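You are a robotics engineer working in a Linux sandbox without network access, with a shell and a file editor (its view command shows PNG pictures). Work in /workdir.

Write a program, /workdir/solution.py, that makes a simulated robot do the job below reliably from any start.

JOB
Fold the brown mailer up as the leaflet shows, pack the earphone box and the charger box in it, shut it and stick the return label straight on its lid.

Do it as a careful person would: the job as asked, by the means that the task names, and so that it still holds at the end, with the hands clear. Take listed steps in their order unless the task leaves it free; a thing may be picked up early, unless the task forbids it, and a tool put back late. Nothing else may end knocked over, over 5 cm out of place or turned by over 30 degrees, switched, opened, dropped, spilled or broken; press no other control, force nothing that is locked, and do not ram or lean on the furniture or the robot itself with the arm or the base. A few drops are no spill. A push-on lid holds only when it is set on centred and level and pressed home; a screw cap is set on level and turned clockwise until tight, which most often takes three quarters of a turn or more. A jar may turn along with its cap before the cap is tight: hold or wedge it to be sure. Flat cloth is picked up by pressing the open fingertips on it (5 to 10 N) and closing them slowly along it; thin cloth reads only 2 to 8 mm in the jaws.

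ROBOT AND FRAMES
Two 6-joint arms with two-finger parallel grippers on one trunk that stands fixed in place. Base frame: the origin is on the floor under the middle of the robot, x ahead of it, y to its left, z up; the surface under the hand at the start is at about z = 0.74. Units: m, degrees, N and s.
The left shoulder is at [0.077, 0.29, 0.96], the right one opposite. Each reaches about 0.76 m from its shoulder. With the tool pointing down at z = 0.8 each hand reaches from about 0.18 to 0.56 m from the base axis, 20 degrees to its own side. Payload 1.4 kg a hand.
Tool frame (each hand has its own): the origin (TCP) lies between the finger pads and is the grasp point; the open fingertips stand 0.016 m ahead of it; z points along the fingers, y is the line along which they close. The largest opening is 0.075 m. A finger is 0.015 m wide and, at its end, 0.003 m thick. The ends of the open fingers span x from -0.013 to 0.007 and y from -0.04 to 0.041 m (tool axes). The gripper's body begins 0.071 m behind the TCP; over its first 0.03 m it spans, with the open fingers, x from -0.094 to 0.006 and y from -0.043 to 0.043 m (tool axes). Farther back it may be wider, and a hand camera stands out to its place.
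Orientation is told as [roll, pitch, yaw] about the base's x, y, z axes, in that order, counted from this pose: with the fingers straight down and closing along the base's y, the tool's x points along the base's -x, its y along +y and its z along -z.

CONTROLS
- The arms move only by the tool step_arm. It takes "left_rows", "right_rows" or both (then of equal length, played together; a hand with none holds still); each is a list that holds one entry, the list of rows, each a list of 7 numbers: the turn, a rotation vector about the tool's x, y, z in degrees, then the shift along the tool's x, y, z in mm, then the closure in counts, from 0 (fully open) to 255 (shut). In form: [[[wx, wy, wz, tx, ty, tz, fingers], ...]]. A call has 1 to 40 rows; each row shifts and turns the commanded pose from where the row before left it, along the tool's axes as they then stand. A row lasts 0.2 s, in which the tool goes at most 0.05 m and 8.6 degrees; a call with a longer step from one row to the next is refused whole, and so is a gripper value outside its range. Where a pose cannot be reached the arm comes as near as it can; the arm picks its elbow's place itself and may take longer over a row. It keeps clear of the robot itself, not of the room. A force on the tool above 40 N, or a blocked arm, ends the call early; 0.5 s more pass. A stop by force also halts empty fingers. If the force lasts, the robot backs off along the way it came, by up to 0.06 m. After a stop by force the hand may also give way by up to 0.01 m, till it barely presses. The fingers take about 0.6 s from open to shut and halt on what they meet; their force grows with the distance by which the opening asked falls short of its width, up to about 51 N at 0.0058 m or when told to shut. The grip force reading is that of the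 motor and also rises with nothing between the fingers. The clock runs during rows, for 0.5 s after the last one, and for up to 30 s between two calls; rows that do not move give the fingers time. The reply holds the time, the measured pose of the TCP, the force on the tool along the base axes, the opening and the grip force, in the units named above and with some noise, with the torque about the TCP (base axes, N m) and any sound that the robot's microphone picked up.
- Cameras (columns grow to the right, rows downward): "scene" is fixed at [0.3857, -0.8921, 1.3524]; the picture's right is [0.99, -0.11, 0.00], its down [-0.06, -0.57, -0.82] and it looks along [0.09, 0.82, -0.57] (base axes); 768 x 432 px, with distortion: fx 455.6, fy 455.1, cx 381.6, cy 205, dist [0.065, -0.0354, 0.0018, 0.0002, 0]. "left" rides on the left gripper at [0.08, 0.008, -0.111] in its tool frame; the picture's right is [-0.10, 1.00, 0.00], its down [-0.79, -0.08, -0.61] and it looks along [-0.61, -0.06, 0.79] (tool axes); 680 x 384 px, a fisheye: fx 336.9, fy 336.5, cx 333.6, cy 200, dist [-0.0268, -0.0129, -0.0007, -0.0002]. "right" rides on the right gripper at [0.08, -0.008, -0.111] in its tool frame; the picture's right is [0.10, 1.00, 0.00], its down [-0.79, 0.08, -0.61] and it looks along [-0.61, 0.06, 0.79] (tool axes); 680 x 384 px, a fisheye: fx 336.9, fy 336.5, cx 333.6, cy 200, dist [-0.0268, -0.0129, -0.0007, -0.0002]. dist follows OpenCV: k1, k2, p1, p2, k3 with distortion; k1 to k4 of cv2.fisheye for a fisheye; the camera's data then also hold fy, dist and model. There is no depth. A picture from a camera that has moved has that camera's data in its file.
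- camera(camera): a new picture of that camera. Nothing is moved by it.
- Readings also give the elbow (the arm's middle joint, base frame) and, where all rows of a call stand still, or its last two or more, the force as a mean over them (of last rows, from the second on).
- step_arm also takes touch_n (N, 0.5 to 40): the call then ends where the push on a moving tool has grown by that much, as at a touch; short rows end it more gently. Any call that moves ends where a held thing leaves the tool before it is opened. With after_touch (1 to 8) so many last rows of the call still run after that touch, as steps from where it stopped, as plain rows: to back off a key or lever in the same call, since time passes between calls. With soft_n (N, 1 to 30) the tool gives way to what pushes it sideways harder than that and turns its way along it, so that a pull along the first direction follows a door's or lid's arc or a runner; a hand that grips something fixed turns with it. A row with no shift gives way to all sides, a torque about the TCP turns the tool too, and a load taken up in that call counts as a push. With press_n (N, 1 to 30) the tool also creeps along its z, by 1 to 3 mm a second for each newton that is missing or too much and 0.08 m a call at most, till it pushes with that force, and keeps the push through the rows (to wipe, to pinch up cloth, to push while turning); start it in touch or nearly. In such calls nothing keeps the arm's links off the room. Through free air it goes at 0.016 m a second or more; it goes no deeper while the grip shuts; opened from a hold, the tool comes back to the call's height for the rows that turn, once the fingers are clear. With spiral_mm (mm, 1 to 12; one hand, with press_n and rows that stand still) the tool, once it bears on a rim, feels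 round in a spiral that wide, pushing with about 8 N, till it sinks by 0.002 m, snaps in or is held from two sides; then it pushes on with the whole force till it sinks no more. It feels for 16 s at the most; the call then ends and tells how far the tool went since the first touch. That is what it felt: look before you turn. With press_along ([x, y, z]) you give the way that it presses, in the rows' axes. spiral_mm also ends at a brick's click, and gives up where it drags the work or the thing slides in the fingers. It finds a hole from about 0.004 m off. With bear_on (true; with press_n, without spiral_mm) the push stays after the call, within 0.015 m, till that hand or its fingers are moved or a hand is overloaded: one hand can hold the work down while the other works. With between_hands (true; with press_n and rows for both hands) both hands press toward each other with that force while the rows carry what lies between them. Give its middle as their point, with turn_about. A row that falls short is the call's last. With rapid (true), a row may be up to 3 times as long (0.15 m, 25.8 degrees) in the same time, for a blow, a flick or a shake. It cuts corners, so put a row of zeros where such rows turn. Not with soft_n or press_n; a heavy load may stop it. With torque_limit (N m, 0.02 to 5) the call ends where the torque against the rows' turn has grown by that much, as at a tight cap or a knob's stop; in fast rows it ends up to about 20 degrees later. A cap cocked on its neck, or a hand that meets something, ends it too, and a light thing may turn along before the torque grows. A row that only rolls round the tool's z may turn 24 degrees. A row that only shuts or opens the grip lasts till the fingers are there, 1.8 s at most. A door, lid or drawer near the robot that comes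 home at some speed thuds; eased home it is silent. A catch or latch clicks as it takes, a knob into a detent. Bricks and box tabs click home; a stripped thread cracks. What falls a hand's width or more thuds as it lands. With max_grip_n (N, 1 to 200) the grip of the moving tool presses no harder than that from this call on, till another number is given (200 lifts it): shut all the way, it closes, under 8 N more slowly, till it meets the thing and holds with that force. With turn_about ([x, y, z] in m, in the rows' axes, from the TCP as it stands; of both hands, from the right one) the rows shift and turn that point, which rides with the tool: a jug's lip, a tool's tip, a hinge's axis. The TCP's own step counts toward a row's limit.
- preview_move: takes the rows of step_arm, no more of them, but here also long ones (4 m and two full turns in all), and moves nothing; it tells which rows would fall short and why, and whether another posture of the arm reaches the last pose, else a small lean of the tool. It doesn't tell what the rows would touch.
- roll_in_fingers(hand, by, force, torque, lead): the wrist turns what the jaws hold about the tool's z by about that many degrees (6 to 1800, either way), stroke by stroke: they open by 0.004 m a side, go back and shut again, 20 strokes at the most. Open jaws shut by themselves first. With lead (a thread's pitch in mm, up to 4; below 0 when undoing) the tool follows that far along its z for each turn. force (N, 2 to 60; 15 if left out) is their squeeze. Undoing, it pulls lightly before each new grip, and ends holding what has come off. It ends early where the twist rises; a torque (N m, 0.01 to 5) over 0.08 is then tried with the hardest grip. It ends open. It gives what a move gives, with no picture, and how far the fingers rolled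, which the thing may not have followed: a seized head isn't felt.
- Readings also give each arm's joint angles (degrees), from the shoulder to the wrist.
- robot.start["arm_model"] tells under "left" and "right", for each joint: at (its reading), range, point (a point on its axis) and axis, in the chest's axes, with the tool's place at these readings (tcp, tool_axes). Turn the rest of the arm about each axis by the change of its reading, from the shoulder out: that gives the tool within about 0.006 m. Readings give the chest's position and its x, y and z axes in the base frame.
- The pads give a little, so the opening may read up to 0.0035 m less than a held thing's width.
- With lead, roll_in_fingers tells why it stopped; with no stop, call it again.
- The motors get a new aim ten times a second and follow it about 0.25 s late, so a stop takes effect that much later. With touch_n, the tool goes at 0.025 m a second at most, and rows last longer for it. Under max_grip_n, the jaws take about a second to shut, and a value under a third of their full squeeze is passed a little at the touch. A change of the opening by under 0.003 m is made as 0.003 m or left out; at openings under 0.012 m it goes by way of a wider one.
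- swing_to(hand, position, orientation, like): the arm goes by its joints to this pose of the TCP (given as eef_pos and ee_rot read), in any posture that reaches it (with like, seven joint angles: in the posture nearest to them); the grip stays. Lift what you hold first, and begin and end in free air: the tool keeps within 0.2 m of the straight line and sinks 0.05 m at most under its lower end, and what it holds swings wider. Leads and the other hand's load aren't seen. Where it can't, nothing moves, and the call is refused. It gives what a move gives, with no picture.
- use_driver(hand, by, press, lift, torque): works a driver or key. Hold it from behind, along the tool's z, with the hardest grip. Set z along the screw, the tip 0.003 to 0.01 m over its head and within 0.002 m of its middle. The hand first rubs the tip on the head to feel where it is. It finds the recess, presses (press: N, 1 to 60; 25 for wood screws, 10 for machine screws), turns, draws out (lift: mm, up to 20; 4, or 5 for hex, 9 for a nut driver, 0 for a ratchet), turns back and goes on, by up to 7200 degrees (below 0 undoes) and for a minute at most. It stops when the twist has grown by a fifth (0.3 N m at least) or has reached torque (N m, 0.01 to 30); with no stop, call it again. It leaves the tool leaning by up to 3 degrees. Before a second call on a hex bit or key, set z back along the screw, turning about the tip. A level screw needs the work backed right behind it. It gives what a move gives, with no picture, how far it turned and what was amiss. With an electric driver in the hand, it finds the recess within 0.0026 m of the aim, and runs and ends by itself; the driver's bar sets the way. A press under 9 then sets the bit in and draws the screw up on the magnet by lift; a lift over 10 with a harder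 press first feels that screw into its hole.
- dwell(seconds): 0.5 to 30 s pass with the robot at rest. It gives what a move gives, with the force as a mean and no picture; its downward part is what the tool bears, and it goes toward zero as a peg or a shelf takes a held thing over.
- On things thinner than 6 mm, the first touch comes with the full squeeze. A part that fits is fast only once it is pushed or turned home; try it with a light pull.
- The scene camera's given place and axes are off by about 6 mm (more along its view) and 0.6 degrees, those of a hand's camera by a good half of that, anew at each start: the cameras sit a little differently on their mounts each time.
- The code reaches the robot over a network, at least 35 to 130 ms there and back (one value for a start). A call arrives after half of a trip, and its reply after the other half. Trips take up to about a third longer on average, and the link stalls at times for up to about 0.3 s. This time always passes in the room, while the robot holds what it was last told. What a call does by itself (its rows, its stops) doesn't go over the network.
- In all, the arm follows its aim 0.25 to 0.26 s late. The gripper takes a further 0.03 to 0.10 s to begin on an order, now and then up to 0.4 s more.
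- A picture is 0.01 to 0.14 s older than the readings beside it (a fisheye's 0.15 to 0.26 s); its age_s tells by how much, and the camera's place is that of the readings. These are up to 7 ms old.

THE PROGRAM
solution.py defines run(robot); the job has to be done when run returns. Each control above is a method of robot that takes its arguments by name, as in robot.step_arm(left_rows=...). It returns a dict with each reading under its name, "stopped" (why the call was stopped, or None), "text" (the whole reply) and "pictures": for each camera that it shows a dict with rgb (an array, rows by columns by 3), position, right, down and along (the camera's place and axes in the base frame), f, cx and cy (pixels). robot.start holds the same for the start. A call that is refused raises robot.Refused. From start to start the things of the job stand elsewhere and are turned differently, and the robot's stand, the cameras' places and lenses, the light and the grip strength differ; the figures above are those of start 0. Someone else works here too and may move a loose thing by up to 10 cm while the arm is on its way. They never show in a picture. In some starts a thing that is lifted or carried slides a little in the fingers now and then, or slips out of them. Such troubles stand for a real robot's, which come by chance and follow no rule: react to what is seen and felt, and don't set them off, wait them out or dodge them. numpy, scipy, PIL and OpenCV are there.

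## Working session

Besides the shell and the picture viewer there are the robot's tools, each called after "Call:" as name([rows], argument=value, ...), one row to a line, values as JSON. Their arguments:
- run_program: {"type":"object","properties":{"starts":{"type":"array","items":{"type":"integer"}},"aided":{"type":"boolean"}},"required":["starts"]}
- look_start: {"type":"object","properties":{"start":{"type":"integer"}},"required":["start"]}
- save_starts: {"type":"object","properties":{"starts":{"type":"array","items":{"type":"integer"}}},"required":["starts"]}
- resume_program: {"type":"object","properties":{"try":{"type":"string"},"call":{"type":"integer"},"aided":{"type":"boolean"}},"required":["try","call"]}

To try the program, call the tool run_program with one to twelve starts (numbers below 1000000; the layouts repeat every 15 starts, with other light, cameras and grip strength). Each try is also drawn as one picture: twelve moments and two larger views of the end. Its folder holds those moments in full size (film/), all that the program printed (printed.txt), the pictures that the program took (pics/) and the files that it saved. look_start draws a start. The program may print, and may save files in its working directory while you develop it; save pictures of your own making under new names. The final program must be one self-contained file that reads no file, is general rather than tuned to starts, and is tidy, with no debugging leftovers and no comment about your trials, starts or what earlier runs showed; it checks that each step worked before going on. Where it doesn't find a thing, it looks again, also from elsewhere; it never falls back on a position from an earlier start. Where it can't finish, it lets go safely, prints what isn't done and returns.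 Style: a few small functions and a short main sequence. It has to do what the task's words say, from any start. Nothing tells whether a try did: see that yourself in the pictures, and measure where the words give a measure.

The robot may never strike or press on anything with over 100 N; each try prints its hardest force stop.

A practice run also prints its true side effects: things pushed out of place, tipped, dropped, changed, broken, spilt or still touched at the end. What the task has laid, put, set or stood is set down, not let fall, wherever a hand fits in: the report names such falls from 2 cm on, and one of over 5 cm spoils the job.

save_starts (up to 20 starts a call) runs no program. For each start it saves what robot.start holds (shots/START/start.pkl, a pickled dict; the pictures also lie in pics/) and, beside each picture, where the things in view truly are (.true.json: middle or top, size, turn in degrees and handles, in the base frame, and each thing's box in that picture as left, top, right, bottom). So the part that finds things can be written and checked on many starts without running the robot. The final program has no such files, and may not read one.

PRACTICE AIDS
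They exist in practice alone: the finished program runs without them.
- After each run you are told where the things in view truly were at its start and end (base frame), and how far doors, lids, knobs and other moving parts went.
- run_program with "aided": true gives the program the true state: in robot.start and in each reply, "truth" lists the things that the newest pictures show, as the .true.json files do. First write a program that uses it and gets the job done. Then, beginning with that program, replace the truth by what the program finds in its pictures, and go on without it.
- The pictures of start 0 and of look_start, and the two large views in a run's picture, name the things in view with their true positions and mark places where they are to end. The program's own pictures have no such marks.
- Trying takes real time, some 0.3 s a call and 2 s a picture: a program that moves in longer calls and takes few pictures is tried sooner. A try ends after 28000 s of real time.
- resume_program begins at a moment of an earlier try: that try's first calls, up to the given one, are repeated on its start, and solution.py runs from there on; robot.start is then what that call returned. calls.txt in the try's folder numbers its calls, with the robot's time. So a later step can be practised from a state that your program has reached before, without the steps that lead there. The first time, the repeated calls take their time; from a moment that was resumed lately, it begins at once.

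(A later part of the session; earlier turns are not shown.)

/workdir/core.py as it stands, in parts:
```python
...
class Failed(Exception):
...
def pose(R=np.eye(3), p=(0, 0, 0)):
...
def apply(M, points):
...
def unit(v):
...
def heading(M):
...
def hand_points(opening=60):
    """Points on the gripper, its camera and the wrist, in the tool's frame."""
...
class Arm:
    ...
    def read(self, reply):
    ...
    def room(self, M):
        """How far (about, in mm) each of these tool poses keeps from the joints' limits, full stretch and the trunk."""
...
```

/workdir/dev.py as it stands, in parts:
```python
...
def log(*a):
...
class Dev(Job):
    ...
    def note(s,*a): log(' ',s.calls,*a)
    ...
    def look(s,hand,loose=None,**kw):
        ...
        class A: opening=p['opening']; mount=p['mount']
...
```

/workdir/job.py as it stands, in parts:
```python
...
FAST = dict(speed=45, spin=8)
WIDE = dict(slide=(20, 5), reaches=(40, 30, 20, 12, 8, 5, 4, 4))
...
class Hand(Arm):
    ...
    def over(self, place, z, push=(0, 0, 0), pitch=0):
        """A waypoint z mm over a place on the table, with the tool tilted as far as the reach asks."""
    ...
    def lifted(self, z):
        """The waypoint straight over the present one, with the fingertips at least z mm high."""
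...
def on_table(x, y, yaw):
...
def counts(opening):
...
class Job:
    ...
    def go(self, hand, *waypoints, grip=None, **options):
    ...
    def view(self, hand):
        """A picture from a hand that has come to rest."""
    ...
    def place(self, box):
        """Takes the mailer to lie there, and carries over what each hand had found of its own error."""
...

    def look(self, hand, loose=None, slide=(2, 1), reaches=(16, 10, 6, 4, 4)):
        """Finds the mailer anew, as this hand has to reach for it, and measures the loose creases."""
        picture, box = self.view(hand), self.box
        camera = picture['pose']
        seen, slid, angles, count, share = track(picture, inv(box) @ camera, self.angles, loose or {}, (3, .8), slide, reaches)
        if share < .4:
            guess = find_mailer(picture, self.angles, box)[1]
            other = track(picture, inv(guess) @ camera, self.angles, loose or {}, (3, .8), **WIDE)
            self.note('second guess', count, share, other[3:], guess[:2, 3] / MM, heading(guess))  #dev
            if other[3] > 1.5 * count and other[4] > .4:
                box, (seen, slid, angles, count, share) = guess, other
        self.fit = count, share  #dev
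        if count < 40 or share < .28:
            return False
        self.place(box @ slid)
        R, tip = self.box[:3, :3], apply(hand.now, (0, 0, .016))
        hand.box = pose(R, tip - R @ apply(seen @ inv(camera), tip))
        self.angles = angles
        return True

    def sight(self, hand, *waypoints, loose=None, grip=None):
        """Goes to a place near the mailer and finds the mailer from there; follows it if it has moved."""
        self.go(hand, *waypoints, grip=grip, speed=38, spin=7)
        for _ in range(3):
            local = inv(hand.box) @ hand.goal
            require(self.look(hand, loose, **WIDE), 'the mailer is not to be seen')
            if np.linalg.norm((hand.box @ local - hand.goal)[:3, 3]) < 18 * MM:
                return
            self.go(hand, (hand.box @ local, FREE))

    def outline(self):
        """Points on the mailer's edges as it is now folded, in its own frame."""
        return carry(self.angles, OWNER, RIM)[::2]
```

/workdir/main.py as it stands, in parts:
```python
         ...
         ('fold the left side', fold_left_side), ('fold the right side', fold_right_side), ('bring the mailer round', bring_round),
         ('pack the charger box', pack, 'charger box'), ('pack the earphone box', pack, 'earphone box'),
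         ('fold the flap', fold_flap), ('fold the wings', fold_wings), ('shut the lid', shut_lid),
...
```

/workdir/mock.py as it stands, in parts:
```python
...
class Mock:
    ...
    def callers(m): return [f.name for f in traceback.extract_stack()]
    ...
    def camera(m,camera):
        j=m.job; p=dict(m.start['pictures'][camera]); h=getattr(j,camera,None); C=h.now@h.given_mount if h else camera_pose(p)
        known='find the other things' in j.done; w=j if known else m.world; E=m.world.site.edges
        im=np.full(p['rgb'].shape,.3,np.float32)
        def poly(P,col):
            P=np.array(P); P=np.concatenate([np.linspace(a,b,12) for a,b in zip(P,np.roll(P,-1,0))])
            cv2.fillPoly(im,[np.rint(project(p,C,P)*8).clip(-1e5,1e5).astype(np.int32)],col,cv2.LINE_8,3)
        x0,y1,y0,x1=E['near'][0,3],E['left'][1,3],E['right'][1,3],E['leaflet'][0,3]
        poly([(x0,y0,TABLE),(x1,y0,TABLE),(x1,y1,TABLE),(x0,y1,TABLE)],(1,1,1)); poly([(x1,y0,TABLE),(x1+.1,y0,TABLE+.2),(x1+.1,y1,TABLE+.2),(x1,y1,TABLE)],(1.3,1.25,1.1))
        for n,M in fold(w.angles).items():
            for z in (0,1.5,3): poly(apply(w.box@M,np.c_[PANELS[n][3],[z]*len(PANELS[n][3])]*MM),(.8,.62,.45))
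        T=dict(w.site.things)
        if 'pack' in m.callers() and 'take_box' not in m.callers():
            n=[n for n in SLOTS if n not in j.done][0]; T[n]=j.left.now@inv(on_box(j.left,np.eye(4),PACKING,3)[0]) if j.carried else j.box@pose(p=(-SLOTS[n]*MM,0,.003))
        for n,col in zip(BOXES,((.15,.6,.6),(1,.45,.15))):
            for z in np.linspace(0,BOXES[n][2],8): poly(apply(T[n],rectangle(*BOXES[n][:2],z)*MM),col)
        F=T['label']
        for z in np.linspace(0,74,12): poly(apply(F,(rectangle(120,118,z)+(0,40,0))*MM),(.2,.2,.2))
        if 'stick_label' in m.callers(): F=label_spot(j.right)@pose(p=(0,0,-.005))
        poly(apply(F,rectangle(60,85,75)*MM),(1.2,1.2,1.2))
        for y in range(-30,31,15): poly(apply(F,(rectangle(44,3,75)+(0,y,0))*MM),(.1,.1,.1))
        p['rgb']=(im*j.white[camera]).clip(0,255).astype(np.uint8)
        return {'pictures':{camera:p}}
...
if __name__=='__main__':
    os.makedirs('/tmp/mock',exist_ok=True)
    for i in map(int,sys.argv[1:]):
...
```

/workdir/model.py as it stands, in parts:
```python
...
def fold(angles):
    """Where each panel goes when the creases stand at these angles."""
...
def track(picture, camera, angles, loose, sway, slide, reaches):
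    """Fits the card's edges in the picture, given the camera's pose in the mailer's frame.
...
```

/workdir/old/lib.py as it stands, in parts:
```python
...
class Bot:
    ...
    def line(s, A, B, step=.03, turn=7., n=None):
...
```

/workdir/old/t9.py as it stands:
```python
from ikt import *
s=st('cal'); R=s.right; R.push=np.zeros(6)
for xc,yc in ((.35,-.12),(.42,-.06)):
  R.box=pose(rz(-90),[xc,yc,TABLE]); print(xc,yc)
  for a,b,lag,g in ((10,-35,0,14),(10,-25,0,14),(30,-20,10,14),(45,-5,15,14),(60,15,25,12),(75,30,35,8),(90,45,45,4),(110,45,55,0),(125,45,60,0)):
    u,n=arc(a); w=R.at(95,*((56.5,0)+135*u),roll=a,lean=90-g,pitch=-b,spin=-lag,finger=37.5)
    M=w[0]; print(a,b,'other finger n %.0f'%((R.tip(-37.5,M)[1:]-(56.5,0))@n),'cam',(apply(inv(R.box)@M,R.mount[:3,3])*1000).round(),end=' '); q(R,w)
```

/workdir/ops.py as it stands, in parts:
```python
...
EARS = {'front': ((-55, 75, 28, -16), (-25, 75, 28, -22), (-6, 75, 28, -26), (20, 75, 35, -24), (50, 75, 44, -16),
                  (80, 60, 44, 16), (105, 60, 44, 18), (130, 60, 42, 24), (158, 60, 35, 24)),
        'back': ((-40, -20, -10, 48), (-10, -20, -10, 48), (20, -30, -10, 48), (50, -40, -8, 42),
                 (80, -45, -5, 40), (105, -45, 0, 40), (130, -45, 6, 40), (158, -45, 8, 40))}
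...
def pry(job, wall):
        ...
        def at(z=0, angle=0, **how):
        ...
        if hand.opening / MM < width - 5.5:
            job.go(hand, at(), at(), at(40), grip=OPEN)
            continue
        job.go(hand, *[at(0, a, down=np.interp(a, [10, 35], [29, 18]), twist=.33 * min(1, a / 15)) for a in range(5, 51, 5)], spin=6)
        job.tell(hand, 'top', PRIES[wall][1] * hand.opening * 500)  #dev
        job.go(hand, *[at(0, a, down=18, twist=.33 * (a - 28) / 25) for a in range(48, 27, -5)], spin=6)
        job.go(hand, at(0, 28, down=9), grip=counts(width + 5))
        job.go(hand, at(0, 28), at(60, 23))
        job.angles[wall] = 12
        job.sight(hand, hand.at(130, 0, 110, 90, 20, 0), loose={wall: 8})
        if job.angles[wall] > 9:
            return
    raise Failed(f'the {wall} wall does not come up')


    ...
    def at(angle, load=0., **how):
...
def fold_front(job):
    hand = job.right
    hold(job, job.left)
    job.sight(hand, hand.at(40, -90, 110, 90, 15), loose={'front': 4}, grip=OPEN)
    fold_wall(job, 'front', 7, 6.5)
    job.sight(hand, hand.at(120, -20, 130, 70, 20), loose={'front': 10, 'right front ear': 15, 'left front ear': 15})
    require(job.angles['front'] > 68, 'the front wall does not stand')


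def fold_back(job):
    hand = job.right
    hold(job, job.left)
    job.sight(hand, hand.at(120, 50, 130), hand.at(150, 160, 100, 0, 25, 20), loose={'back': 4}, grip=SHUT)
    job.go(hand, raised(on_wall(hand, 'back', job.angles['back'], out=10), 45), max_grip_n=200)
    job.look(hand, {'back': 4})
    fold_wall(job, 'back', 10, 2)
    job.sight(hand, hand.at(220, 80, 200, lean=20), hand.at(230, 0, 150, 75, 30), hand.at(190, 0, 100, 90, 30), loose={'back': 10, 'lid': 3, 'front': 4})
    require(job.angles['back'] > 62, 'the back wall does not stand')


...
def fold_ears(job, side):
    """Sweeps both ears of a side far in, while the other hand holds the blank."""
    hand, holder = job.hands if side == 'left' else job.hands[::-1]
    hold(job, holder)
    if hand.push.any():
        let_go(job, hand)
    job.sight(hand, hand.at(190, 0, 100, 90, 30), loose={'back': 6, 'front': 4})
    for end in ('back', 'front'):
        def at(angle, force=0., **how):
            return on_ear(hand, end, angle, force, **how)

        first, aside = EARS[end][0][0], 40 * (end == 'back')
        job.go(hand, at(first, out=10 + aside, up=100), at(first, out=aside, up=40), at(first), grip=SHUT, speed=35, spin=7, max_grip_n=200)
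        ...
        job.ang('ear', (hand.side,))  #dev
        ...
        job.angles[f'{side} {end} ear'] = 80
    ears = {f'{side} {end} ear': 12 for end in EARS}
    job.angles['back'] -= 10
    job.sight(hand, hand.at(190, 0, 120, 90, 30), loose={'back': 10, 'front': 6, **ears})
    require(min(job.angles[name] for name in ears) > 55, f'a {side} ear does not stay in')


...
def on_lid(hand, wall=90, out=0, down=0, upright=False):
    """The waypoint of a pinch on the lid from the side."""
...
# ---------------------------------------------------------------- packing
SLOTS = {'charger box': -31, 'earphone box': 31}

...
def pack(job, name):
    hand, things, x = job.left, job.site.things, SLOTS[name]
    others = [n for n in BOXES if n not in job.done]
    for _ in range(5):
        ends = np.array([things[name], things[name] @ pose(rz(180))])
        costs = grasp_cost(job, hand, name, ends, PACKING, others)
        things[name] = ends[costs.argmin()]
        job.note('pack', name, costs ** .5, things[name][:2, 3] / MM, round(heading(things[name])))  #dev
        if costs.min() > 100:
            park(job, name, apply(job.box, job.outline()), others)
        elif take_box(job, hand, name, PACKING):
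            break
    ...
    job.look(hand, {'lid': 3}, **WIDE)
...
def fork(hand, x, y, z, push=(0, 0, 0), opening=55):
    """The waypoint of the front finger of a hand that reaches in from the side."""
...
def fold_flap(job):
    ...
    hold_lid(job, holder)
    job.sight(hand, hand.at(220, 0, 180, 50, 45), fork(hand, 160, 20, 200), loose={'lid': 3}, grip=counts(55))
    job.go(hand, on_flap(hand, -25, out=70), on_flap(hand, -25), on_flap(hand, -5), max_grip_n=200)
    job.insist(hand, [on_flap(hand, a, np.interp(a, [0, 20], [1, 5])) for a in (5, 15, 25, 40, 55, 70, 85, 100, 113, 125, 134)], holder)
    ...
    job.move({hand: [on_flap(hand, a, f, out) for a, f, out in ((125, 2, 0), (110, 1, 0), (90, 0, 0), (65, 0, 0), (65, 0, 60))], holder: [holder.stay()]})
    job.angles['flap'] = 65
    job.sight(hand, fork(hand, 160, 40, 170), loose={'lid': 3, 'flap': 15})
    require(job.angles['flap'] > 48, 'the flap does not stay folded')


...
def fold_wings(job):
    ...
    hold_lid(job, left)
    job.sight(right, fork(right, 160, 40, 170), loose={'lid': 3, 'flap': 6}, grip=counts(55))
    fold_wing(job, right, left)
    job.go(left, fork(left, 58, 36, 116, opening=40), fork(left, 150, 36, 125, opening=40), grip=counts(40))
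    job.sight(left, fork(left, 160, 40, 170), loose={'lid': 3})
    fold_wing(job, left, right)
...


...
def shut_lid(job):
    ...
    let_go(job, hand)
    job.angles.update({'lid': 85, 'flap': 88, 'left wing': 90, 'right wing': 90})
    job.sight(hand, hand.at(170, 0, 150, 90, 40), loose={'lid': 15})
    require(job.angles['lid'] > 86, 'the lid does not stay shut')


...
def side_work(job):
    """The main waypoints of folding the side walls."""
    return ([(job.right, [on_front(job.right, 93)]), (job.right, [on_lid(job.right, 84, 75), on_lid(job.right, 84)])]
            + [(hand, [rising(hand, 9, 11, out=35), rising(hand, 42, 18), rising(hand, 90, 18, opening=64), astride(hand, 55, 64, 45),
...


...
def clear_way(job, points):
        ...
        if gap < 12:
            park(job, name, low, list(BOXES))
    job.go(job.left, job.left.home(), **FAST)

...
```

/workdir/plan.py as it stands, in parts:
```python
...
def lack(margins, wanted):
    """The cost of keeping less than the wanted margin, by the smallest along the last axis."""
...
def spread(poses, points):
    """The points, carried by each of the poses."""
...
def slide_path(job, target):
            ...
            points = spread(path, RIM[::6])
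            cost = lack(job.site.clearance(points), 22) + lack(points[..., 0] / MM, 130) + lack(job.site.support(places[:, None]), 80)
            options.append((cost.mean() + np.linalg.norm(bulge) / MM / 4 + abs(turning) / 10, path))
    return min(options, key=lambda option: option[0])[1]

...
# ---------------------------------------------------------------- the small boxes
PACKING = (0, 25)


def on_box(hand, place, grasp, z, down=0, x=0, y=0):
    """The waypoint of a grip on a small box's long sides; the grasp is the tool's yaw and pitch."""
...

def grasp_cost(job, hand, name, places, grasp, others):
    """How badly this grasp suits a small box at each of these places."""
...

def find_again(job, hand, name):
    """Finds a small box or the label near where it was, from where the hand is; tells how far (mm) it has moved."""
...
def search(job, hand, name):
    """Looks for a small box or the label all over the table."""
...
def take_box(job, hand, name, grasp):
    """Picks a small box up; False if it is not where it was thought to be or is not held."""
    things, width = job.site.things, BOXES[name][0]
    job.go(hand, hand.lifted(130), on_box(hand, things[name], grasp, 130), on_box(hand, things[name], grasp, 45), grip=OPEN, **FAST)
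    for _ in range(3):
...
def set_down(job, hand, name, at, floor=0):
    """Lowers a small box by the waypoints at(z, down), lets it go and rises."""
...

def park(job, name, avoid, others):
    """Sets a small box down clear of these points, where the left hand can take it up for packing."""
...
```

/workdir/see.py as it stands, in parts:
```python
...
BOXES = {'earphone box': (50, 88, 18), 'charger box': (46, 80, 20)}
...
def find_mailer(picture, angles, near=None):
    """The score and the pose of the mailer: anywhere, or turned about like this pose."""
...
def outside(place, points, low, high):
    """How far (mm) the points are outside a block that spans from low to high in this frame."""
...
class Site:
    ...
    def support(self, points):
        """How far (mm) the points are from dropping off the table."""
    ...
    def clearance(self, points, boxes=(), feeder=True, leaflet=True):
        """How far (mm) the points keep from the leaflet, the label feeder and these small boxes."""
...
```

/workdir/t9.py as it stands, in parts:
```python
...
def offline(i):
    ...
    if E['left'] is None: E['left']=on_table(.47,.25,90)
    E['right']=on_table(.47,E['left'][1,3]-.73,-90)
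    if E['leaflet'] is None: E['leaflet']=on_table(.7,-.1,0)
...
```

View /workdir/pics/a.png

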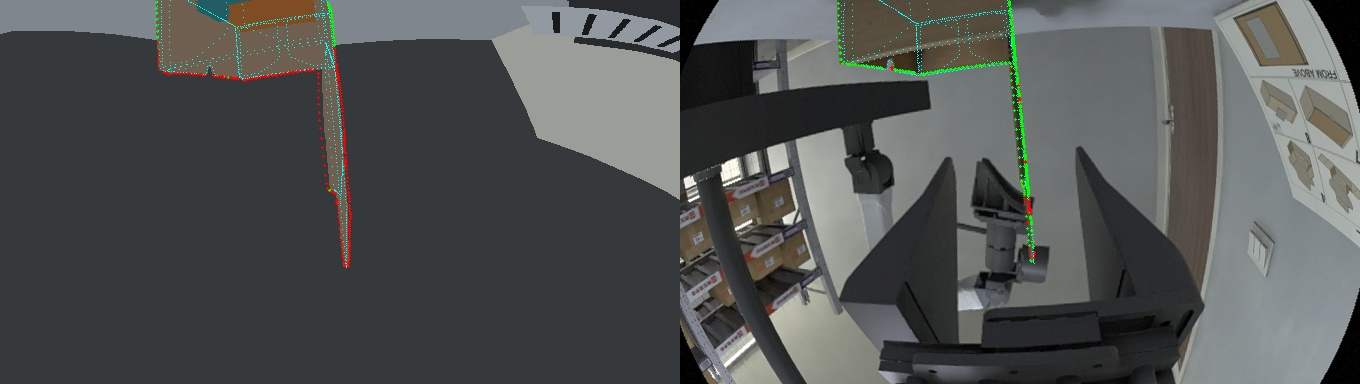

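```bash
cd /workdir; python3 - <<'EOF'
s=open('mock.py').read()
s=s.replace("im=np.full(p['rgb'].shape,.3,np.float32)","im=np.full(p['rgb'].shape,.6,np.float32)")
open('mock.py','w').write(s)
s=open('ops.py').read()
s=s.replace("""    job.sight(hand, hand.at(220, 0, 180, 50, 45), fork(hand, 160, 20, 200), loose={'lid': 3}, grip=counts(55))
""","""    job.sight(hand, hand.at(200, 0, 170, 70, 40), loose={'lid': 3}, grip=counts(55))
    job.go(hand, fork(hand, 160, 20, 200))
    job.look(hand, {'lid': 3})
""").replace("""    job.sight(hand, fork(hand, 160, 40, 170), loose={'lid': 3, 'flap': 15})
""","""    job.sight(hand, fork(hand, 170, 30, 150), loose={'lid': 3, 'flap': 15})
""").replace("job.sight(right, fork(right, 160, 40, 170), loose","job.sight(right, fork(right, 170, 30, 150), loose").replace("job.sight(left, fork(left, 160, 40, 170), loose","job.sight(left, fork(left, 170, 30, 150), loose")
open('ops.py','w').write(s)
EOF
(timeout 560 python3 mock.py 8 0 1 2 3 4 5 6 > /tmp/m1.txt 2>&1 &  sleep 1; sed 's#/tmp/mock#/tmp/mock2#g' mock.py > mock2.py; timeout 560 python3 mock2.py 7 9 10 11 12 13 14 > /tmp/m2.txt 2>&1; wait); cat /tmp/m1.txt /tmp/m2.txt | cut -c1-420
```

```text
gave up: shut the lid the lid does not stay shut
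8 t 518 calls 415 real 42 fold_back/r/room-27 fold_ears/r/room-2
gave up: shut the lid the lid does not stay shut
0 t 563 calls 454 real 50 fold_back/r/room-28 fold_ears/r/room-2 take_box/l/site-2 find_again/l/site-2 retreat/l/room-4
gave up: shut the lid the lid does not stay shut
1 t 513 calls 415 real 43 fold_back/r/room-26
gave up: pack the charger box the charger box could not be taken
2 t 493 calls 378 real 39 fold_back/r/room-46 fold_wall/r/room-10 fold_ears/r/room-22
gave up: shut the lid the lid does not stay shut
3 t 546 calls 436 real 34 take_box/l/site0 find_again/l/site0 fold_wall/r/room-5 fold_back/r/room-46 fold_ears/r/room-12
gave up: pack the charger box a place is out of reach
4 t 393 calls 291 real 29 fold_back/r/room-28 take_box/l/room-26 find_again/l/room-2 park/l/room-106 retreat/l/room-30 set_down/l/room-19
gave up: shut the lid the lid does not stay shut
5 t 559 calls 445 real 31 pry/r/room-17 fold_back/r/room-37 fold_wall/r/room-26 take_box/l/room0 fold_wing/l/room-13 shut_lid/r/room-28 retreat/l/room-5
gave up: shut the lid the lid does not stay shut
6 t 581 calls 457 real 34 fold_back/r/room-25
gave up: shut the lid the lid does not stay shut
7 t 538 calls 433 real 44 fold_back/r/room-36 fold_wall/r/room-5 retreat/l/room-3
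gave up: shut the lid the lid does not stay shut
9 t 557 calls 442 real 49 take_box/l/site-2 find_again/l/site-2 fold_back/r/room-11 fold_ears/r/room-13 fold_ears/l/room-21
gave up: shut the lid the lid does not stay shut
10 t 535 calls 427 real 46 fold_back/r/room-32 fold_ears/r/room-2
gave up: shut the lid the lid does not stay shut
11 t 531 calls 430 real 42 fold_back/r/room-25 retreat/l/room0
gave up: shut the lid the lid does not stay shut
12 t 536 calls 427 real 36 hold/l/site-2 fold_wall/r/site-9 fold_back/r/room-32 fold_ears/r/room-9 let_go/l/site-2 take_lid/r/room-5 take_box/l/room0
gave up: fold the flap the mailer is not to be seen
13 t 454 calls 345 real 29 fold_back/r/room-31 fold_ears/r/room-3 retreat/l/room-18
gave up: shut the lid the lid does not stay shut
14 t 529 calls 427 real 29 fold_back/r/room-38
```

```bash
cd /workdir; for i in 0 2 3 4 5; do echo "--- $i"; grep -h "park\|pack \|gap\|best pose\|FAILED\|spots" /tmp/mock/log$i.txt | grep -v DONE | cut -c1-130 | head -24; done; grep -B3 FAILED /tmp/mock2/log13.txt | cut -c1-200
```

```text
--- 0
  72 best pose [ 360. -200.] -90 cost 9 now 366 room 5 @33 clear 25 support 56 free 60
  72 best pose [ 410. -140.] -100 cost 0 now 251 room 15 @1 clear 44 support 90 free 69
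  72 best pose [380. -40.] -100 cost 0 now 369 room 23 @10 clear 17 support 60 free 121
  72 gap earphone box 10
  72 park earphone box (0, 12) [360. 140.] -70 cost 8
  84 gap charger box -20
  84 park charger box (0, 38) [600.  20.] -95 cost 22
  100 spots [-60. -90.   0. 265.] cost 0
  106 spots [-190.    0.   60.  180.] cost 0
  112 spots [-190.    0.  190.    0.] cost 0
  225 best pose [ 410. -140.] -100 cost 0 now 45 room 15 @1 clear 27 support 90 free 32
  226 spots [-215.  -10.  215.  -10.] cost 0
  299 best pose [380. -40.] -100 cost 0 now 41 room 23 @10 clear 17 support 60 free 40
  304 pack charger box [ 40.  174.9] [600.  20.] -95
  304 park charger box (0, 38) [500. 160.] -95 cost 26
  316 pack charger box [  0.  118.2] [500. 160.] -95
  337 pack earphone box [ 4.1 57.7] [360. 140.] -70
!! FAILED 446 the lid does not stay shut ['shut_lid:456', 'require:85']
--- 2
  72 best pose [ 370. -260.] -95 cost 15 now 453 room -1 @10 clear 19 support 19 free 104
  72 best pose [ 390. -120.] -95 cost 4 now 388 room 10 @14 clear 48 support 39 free 13
  72 best pose [370. -40.] -95 cost 0 now 447 room 22 @10 clear 18 support 19 free 50
  72 gap earphone box -13
  72 park earphone box (0, 38) [380. 100.] -95 cost 31
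  84 gap charger box -20
  84 park charger box (0, 12) [400.   0.] -145 cost 32
  100 spots [  0. -90.   0. 265.] cost 0
  106 spots [-190.    0.    0.  265.] cost 0
  112 spots [-190.    0.  190.    0.] cost 0
  225 best pose [390. -20.] -85 cost 33 now 78 room 17 @1 clear 2 support 39 free -4
  226 spots [-215.  -10.  215.  -10.] cost 0
  232 spots [-155.  -30.  215.  -10.] cost 8
  305 best pose [380. -20.] -95 cost 24 now 38 room 14 @10 clear 14 support 29 free -2
  310 pack charger box [101.4 163.8] [400.   0.] -145
  310 park charger box (0, 25) [520. -40.] -145 cost 103
  322 pack charger box [ 11.9 140.6] [520. -40.] -145
  322 park charger box (0, 25) [520. -40.] -145 cost 21
  334 pack charger box [ 11.9 140.6] [520. -40.] -145
  334 park charger box (0, 25) [520. -40.] -145 cost 21
  346 pack charger box [ 11.9 140.6] [520. -40.] -145
  346 park charger box (0, 25) [520. -40.] -145 cost 21
  358 pack charger box [ 11.9 140.6] [520. -40.] -145
  358 park charger box (0, 25) [520. -40.] -145 cost 21
--- 3
  72 best pose [ 370. -260.] -95 cost 16 now 368 room -1 @10 clear 11 support 52 free 38
  72 best pose [ 400. -140.] -100 cost 1 now 277 room 13 @14 clear 40 support 83 free 28
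  72 best pose [380. -60.] -100 cost 0 now 366 room 26 @10 clear 16 support 63 free 70
  72 gap earphone box -4
  72 park earphone box (0, 12) [560. 200.] -95 cost 5
  84 gap charger box -16
  84 park charger box (0, 12) [360. 140.] -70 cost 7
  100 spots [-125.    0.    0.  265.] cost 0
  106 spots [-190.    0.   60.  180.] cost 2
  112 spots [-190.    0.  125.    0.] cost 0
  222 best pose [ 400. -140.] -100 cost 1 now 51 room 13 @14 clear 26 support 83 free 29
  223 spots [-190.  -10.  155.  -30.] cost 0
  296 best pose [380. -60.] -100 cost 0 now 43 room 26 @10 clear 16 support 63 free 40
  301 pack charger box [ 0.  58.6] [360. 140.] -70
  319 pack earphone box [  0.  128.5] [560. 200.] -95
!! FAILED 428 the lid does not stay shut ['shut_lid:456', 'require:85']
--- 4
  72 best pose [ 370. -180.] -90 cost 10 now 48 room 4 @9 clear 144 support 15 free 138
  72 best pose [ 410. -140.] -100 cost 0 now 9 room 15 @1 clear 105 support 39 free 189
  72 best pose [390. -60.] -100 cost 0 now 51 room 21 @10 clear 66 support 19 free 254
  72 gap earphone box 73
  72 gap charger box 26
  76 spots [-190.    0.  125.    0.] cost 0
  82 spots [-190.    0.  125.    0.] cost 0
  192 best pose [ 410. -140.] -100 cost 0 now 37 room 15 @1 clear 65 support 39 free 84
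  193 spots [-215.  -10.  155.  -30.] cost 0
  266 best pose [390. -60.] -100 cost 0 now 41 room 21 @10 clear 61 support 19 free 145
  271 pack charger box [36.4 53.9] [584. 175.] -19
  271 park charger box (180, -15) [560. 180.] -170 cost 33
!! FAILED 279 a place is out of reach ['pack:325', 'park:308', 'go:140', 'move:37', 'move:125']
GAVE UP pack the charger box a place is out of reach
--- 5
  72 best pose [ 420. -140.] -95 cost 41 now 461 room -21 @9 clear 4 support 3 free 64
  72 best pose [ 440. -120.] -100 cost 0 now 425 room 18 @1 clear 103 support 15 free 94
  72 best pose [ 430. -100.] -100 cost 19 now 384 room -1 @15 clear 20 support 5 free 139
  72 gap charger box -20
  72 park charger box (0, 38) [580. 160.] -95 cost 4
  84 gap earphone box -18
  84 park earphone box (0, 25) [580. 160.] -95 cost 24
  100 spots [  0. 265.   0. -90.] cost 0
  106 spots [  0. 265.   0. -90.] cost 0
  112 spots [-60. 180. 190.   0.] cost 0
  118 spots [-125.    0.  190.    0.] cost 0
  231 best pose [ 440. -120.] -100 cost 0 now 27 room 18 @1 clear 32 support 15 free 39
  232 spots [-215.  -10.  215.  -10.] cost 0
  305 best pose [ 430. -100.] -100 cost 19 now 33 room -1 @15 clear 20 support 5 free 119
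  310 pack charger box [  0.  122.6] [580. 160.] -95
  328 pack earphone box [  0.  122.6] [580. 160.] -95
!! FAILED 437 the lid does not stay shut ['shut_lid:456', 'require:85']
== DONE pack the earphone box (cpu 1) 436.2999999999997
  337 second guess 0 0.0 (0, np.float64(0.0)) [300. -42.] -124.23310269453329
look 337 l BAD 0 0.00 d [0. 0. 0.] box [420. -99.] -100  lid 0(?)
!! FAILED 337 the mailer is not to be seen ['fold_flap:371', 'hold_lid:357', 'sight:215', 'require:85']
```

```bash
cd /workdir; python3 - <<'EOF'
s=open('plan.py').read()
a=s.index("def grasp_cost("); b=s.index("def find_again(")
s=s[:a]+'''def others(job, name):
    return [other for other in BOXES if other != name and other not in job.done]


def grasp_cost(job, name, places, grasp):
    """How badly this grasp of the left hand suits a small box at each of these places."""
    tools = places[:, None] @ np.array([on_box(job.left, np.eye(4), grasp, z)[0] for z in (3, 60, 110)])
    points = spread(tools, hand_points(BOXES[name][0] + 16)).reshape(len(places), -1, 3)
    clear = job.site.clearance(points, others(job, name))
    if job.angles:
        clear = np.min([clear, *(outside(job.box, points, *block) for block in (((-97, -60, -99), (97, 60, 72)), ((-140, 52, 70), (140, 62, 240))))], 0)
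    return 2 * lack(job.left.room(tools), 8) + 3 * lack(clear, 8)


def place_cost(job, name, places, avoid):
    """How badly each of these places suits a small box that is to keep clear of these points."""
    rim = spread(places, np.array([(x, y, 0) for x in (-.5, 0, .5) for y in (-.5, -.17, .17, .5)]) * BOXES[name] * MM)
    gaps = cKDTree(np.r_[avoid, apply(job.box, job.outline())][:, :2]).query(rim[..., :2])[0] / MM
    return lack(gaps, 30) + 10 * (lack(gaps, 15) + lack(job.site.clearance(rim, others(job, name)), 12) + lack(job.site.support(rim), 10))


'''+s[b:]
a=s.index("def park(")
s=s[:a]+'''def drag(job, name):
    """Drags a small box by a fingertip on its top to where it can be gripped."""
    hand, here, top = job.left, job.site.things[name], BOXES[name][2]
    shifts = np.array([pose(p=(x, y, 0)) for x in np.arange(-.12, .13, .02) for y in np.arange(-.12, .13, .02)])
    places, halfway = shifts @ here, (shifts + np.eye(4)) / 2 @ here
    cost = np.min([grasp_cost(job, name, places, grasp) for grasp in GRASPS], 0) + np.linalg.norm(shifts[:, :2, 3], axis=1) / MM
    cost += place_cost(job, name, places, np.zeros((0, 3))) + place_cost(job, name, halfway, np.zeros((0, 3))) / 4
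    shift = shifts[cost.argmin()]
    job.note('drag', name, shift[:2, 3] / MM, 'cost %.0f' % cost.min() ** .5)  #dev
    job.go(hand, hand.lifted(130), hand.over(here[:3, 3], 130), hand.over(here[:3, 3], 70), grip=SHUT, max_grip_n=200, **FAST)
    if (find_again(job, hand, name) or 0) < 30:
        start, end = job.site.things[name][:3, 3], (shift @ job.site.things[name])[:3, 3]
        job.go(hand, *[hand.over(start, top + z, (0, 0, -f)) for z, f in ((22, 0), (10, 0), (0, 1), (0, 5))], speed=18)
        job.go(hand, hand.over(end, top, 2.5 * unit(end - start + 1e-9) - (0, 0, 5)), hand.over(end, top, (0, 0, -5)), hand.over(end, top), speed=12)
        job.site.things[name] = shift @ job.site.things[name]
    job.go(hand, hand.lifted(90), grip=OPEN)
    find_again(job, hand, name)


def park(job, name, avoid):
    """Sets a small box down clear of these points, where the left hand can take it up for packing."""
    hand, things = job.left, job.site.things
    for _ in range(5):
        taking = {grasp: grasp_cost(job, name, things[name][None], grasp)[0] for grasp in GRASPS}
        if min(taking.values()) > HARD:
            drag(job, name)
            continue
        places = np.array([on_table(x, y, yaw) for x in np.arange(.22, .62, .02) for y in np.arange(-.1, .36, .02) for yaw in range(-170, -9, 20)])
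        cost = place_cost(job, name, places, avoid) + np.linalg.norm((places - things[name])[:, :3, 3], axis=1) / MM / 10
        places, cost = places[np.argsort(cost)[:400]], np.sort(cost)[:400]
        packing = np.min([grasp_cost(job, name, places @ pose(rz(yaw)), PACKING) for yaw in (0, 180)], 0)
        cost += packing if job.angles else np.minimum(packing, 100)
        places, cost = np.r_[places, places @ pose(rz(180))], np.r_[cost, cost]
        cost += 1e4 * (places[:, :2, 0] @ things[name][:2, 0] < -.3)
        totals = {grasp: cost + grasp_cost(job, name, places, grasp) + taking[grasp] + abs(grasp[1] - 12) / 5 for grasp in GRASPS if taking[grasp] <= HARD}
        grasp = min(totals, key=lambda grasp: totals[grasp].min())
        target = places[totals[grasp].argmin()]
        job.note('park', name, grasp, target[:2, 3] / MM, round(heading(target)), 'cost %.0f' % totals[grasp].min() ** .5)  #dev
        if take_box(job, hand, name, grasp):
            job.go(hand, *[on_box(hand, P, grasp, z) for P, z in ((things[name], 15), (things[name], 95), (target, 95))], speed=30)
            things[name] = target
            if set_down(job, hand, name, lambda z, down: on_box(hand, target, grasp, z, down)):
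                return
            search(job, hand, name)
    raise Failed(f'the {name} could not be moved')
'''
s=s.replace("PACKING = (0, 25)\n","PACKING = (0, 25)\nGRASPS = [(yaw, pitch) for yaw in (0, 180) for pitch in (-15, 0, 12, 25, 38)]\nHARD = 220\n")
s=s.replace("job.go(hand, hand.lifted(130), on_box(hand, things[name], grasp, 130), on_box(hand, things[name], grasp, 45), grip=OPEN, **FAST)",
 "job.go(hand, hand.lifted(130), hand.over(things[name][:3, 3], 150), *[on_box(hand, things[name], grasp, z) for z in (130, 45)], grip=OPEN, **FAST)")
s=s.replace("""            cost = lack(job.site.clearance(points), 22) + lack(points[..., 0] / MM, 130) + lack(job.site.support(places[:, None]), 80)
""","""            cost = lack(job.site.clearance(points), 22) + lack(points[..., 0] / MM, 130) + lack(job.site.support(places[:, None]), 80)
            cost += lack(job.site.clearance(points, BOXES), 22) / 10
""")
open('plan.py','w').write(s)

s=open('ops.py').read()
s=s.replace("""    others = [n for n in BOXES if n not in job.done]
""","").replace("grasp_cost(job, hand, name, ends, PACKING, others)","grasp_cost(job, name, ends, PACKING)").replace("""        if costs.min() > 100:
            park(job, name, apply(job.box, job.outline()), others)""","""        if costs.min() > HARD:
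            park(job, name, np.zeros((0, 3)))""").replace("park(job, name, low, list(BOXES))","park(job, name, low)")
s=s.replace("SLOTS = {'charger box': -31, 'earphone box': 31}","SLOTS = {'earphone box': -31, 'charger box': 31}")
s=s.replace("(job.right, [on_lid(job.right, 84, 75), on_lid(job.right, 84)])","(job.right, [on_lid(job.right, 84)])")
s=s.replace("""        job.angles[wall] = 12
        job.sight(hand, hand.at(130, 0, 110, 90, 20, 0), loose={wall: 8})""","""        job.sight(hand, hand.at(130, 0, 110, 70, 20), loose={wall: (16, 2)})""")
s=s.replace("loose={'front': 10, 'right front ear': 15, 'left front ear': 15})","loose={'front': (81, 55, 25), 'right front ear': 15, 'left front ear': 15})")
s=s.replace("hand.at(230, 0, 150, 75, 30), hand.at(190, 0, 100, 90, 30), loose={'back': 10, 'lid': 3, 'front': 4})","hand.at(230, 0, 150, 65, 30), hand.at(190, 0, 100, 75, 30), loose={'back': (78, 55, 25), 'lid': 3, 'front': 4})")
s=s.replace("job.sight(hand, hand.at(190, 0, 100, 90, 30), loose={'back': 6, 'front': 4})","job.sight(hand, hand.at(190, 0, 100, 75, 30), loose={'back': 6, 'front': 4})")
s=s.replace("""    ears = {f'{side} {end} ear': 12 for end in EARS}
    job.angles['back'] -= 10
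    job.sight(hand, hand.at(190, 0, 120, 90, 30), loose={'back': 10, 'front': 6, **ears})""","""    ears = {f'{side} {end} ear': (80, 0) for end in EARS}
    job.sight(hand, hand.at(190, 0, 120, 75, 30), loose={'back': (68, 52), 'front': 6, **ears})""")
s=s.replace("""    job.angles['flap'] = 65
    job.sight(hand, fork(hand, 170, 30, 150), loose={'lid': 3, 'flap': 15})""","""    job.sight(hand, fork(hand, 170, 30, 150), loose={'lid': 3, 'flap': (66, 40, 10)})""")
s=s.replace("""    job.angles.update({'lid': 85, 'flap': 88, 'left wing': 90, 'right wing': 90})
    job.sight(hand, hand.at(170, 0, 150, 90, 40), loose={'lid': 15})""","""    job.angles.update({'flap': 88, 'left wing': 90, 'right wing': 90})
    job.sight(hand, hand.at(170, 0, 150, 80, 40), loose={'lid': (90, 72, 54, 36)})""")
open('ops.py','w').write(s)

s=open('main.py').read()
s=s.replace("('pack the charger box', pack, 'charger box'), ('pack the earphone box', pack, 'earphone box'),","('pack the earphone box', pack, 'earphone box'), ('pack the charger box', pack, 'charger box'),")
open('main.py','w').write(s)

s=open('job.py').read()
a=s.index("    def look(self"); b=s.index("    def sight(self")
s=s[:a]+'''    def look(self, hand, loose=None, slide=(2, 1), reaches=(16, 10, 6, 4, 4)):
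        """Finds the mailer anew, as this hand has to reach for it, and measures the loose creases.

        Each loose crease comes with the degrees that it may be off, or with the angles about which it may stand."""
        picture, loose = self.view(hand), loose or {}
        choices = {name: angles for name, angles in loose.items() if isinstance(angles, tuple)}
        loose = {**loose, **dict.fromkeys(choices, 8)}

        def fit(box, angles):
            return (box, *track(picture, inv(box) @ picture['pose'], angles, loose, (3, .8), slide, reaches))

        def better(*fits):
            return max(fits, key=lambda f: f[4] * f[5])

        best = fit(self.box, {**self.angles, **{name: angles[0] for name, angles in choices.items()}})
        for name, angles in choices.items():
            best = better(best, *[fit(self.box, {**best[3], name: angle}) for angle in angles[1:]])
        if best[5] < .4 and slide == WIDE['slide']:
            other = fit(find_mailer(picture, best[3], self.box)[1], best[3])
            self.note('second guess', best[4:], other[4:], other[0][:2, 3] / MM, heading(other[0]))  #dev
            best = other if other[4] > 1.5 * best[4] and other[5] > .4 else best
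        box, seen, slid, angles, count, share = best
        self.fit = count, share  #dev
        if count < 40 or share < .28:
            return False
        self.place(box @ slid)
        R, tip = self.box[:3, :3], apply(hand.now, (0, 0, .016))
        hand.box = pose(R, tip - R @ apply(seen @ inv(picture['pose']), tip))
        self.angles = angles
        return True

'''+s[b:]
open('job.py','w').write(s)

s=open('mock.py').read()
s=s.replace("""        for n,M in fold(w.angles).items():""","""        A=dict(w.angles); f=[x for x in traceback.extract_stack() if x.name in('pry','fold_flap','shut_lid') and '(' in x.line.split('loose')[-1] and 'loose' in x.line]
        if f: A.update({'pry':{'front' if 'back' in j.angles else 'back':16},'fold_flap':{'flap':66},'shut_lid':{'lid':91}}[f[0].name])
        for n,M in fold(A).items():""")
s=s.replace("        for z in np.linspace(0,74,12): poly","        for z in np.linspace(0,74,12)*(C[2,3]>.87 or 'label' in str(m.callers())): poly")
open('mock.py','w').write(s)
s=open('t9.py').read()
s=s.replace("""    E['right']=""","""    E['left']=on_table(.47,max(E['left'][1,3],*[T[n]['centre'][1]+.05 for n in BOXES],T['return label']['centre'][1]+.08),90)
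    E['right']=""")
open('t9.py','w').write(s)
EOF
cat > mocks.sh <<'EOF'
sed 's#/tmp/mock#/tmp/mock2#g' mock.py > mock2.py
timeout 570 python3 mock.py $1 > /tmp/m1.txt 2>&1 &
timeout 570 python3 mock2.py $2 > /tmp/m2.txt 2>&1; wait; cp /tmp/mock2/log[0-9]*.txt /tmp/mock/; rm /tmp/mock2/log*; cat /tmp/m1.txt /tmp/m2.txt | cut -c1-330
EOF
sh mocks.sh "0 1 2 3 4 5 6 7" "8 9 10 11 12 13 14"
```

```text
gave up: turn the right ears in a right ear does not stay in
0 t 287 calls 214 real 28 fold_back/r/room-29
gave up: turn the right ears in a right ear does not stay in
1 t 249 calls 190 real 26 fold_back/r/room-27
gave up: turn the right ears in a right ear does not stay in
2 t 267 calls 202 real 29 fold_back/r/room-46 fold_wall/r/room-10 fold_ears/r/room-24
gave up: turn the right ears in a right ear does not stay in
3 t 280 calls 211 real 28 take_box/l/site0 find_again/l/site0 fold_wall/r/room-5 fold_back/r/room-46 fold_ears/r/room-12
gave up: turn the right ears in a right ear does not stay in
4 t 239 calls 181 real 25 fold_back/r/room-29
gave up: turn the right ears in a right ear does not stay in
5 t 295 calls 220 real 29 pry/r/room-17 fold_back/r/room-37 fold_wall/r/room-26
gave up: turn the right ears in a right ear does not stay in
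6 t 297 calls 220 real 26 fold_back/r/room-26
gave up: turn the right ears in a right ear does not stay in
7 t 275 calls 208 real 24 fold_back/r/room-36 fold_wall/r/room-4
gave up: turn the right ears in a right ear does not stay in
8 t 235 calls 178 real 24 fold_back/r/room-28
gave up: turn the right ears in a right ear does not stay in
9 t 261 calls 193 real 26 take_box/l/site-2 find_again/l/site-2 fold_back/r/room-11 fold_ears/r/room-13
gave up: turn the right ears in a right ear does not stay in
10 t 232 calls 178 real 27 fold_back/r/room-33 fold_ears/r/room0
gave up: turn the right ears in a right ear does not stay in
11 t 268 calls 205 real 28 fold_back/r/room-27
gave up: turn the right ears in a right ear does not stay in
12 t 252 calls 190 real 24 hold/l/site-2 fold_wall/r/site-2 fold_back/r/room-31 fold_ears/r/room-5 retreat/l/site-2
gave up: turn the right ears in a right ear does not stay in
13 t 260 calls 196 real 26 fold_back/r/room-32
gave up: turn the right ears in a right ear does not stay in
14 t 267 calls 202 real 24 fold_back/r/room-43
```

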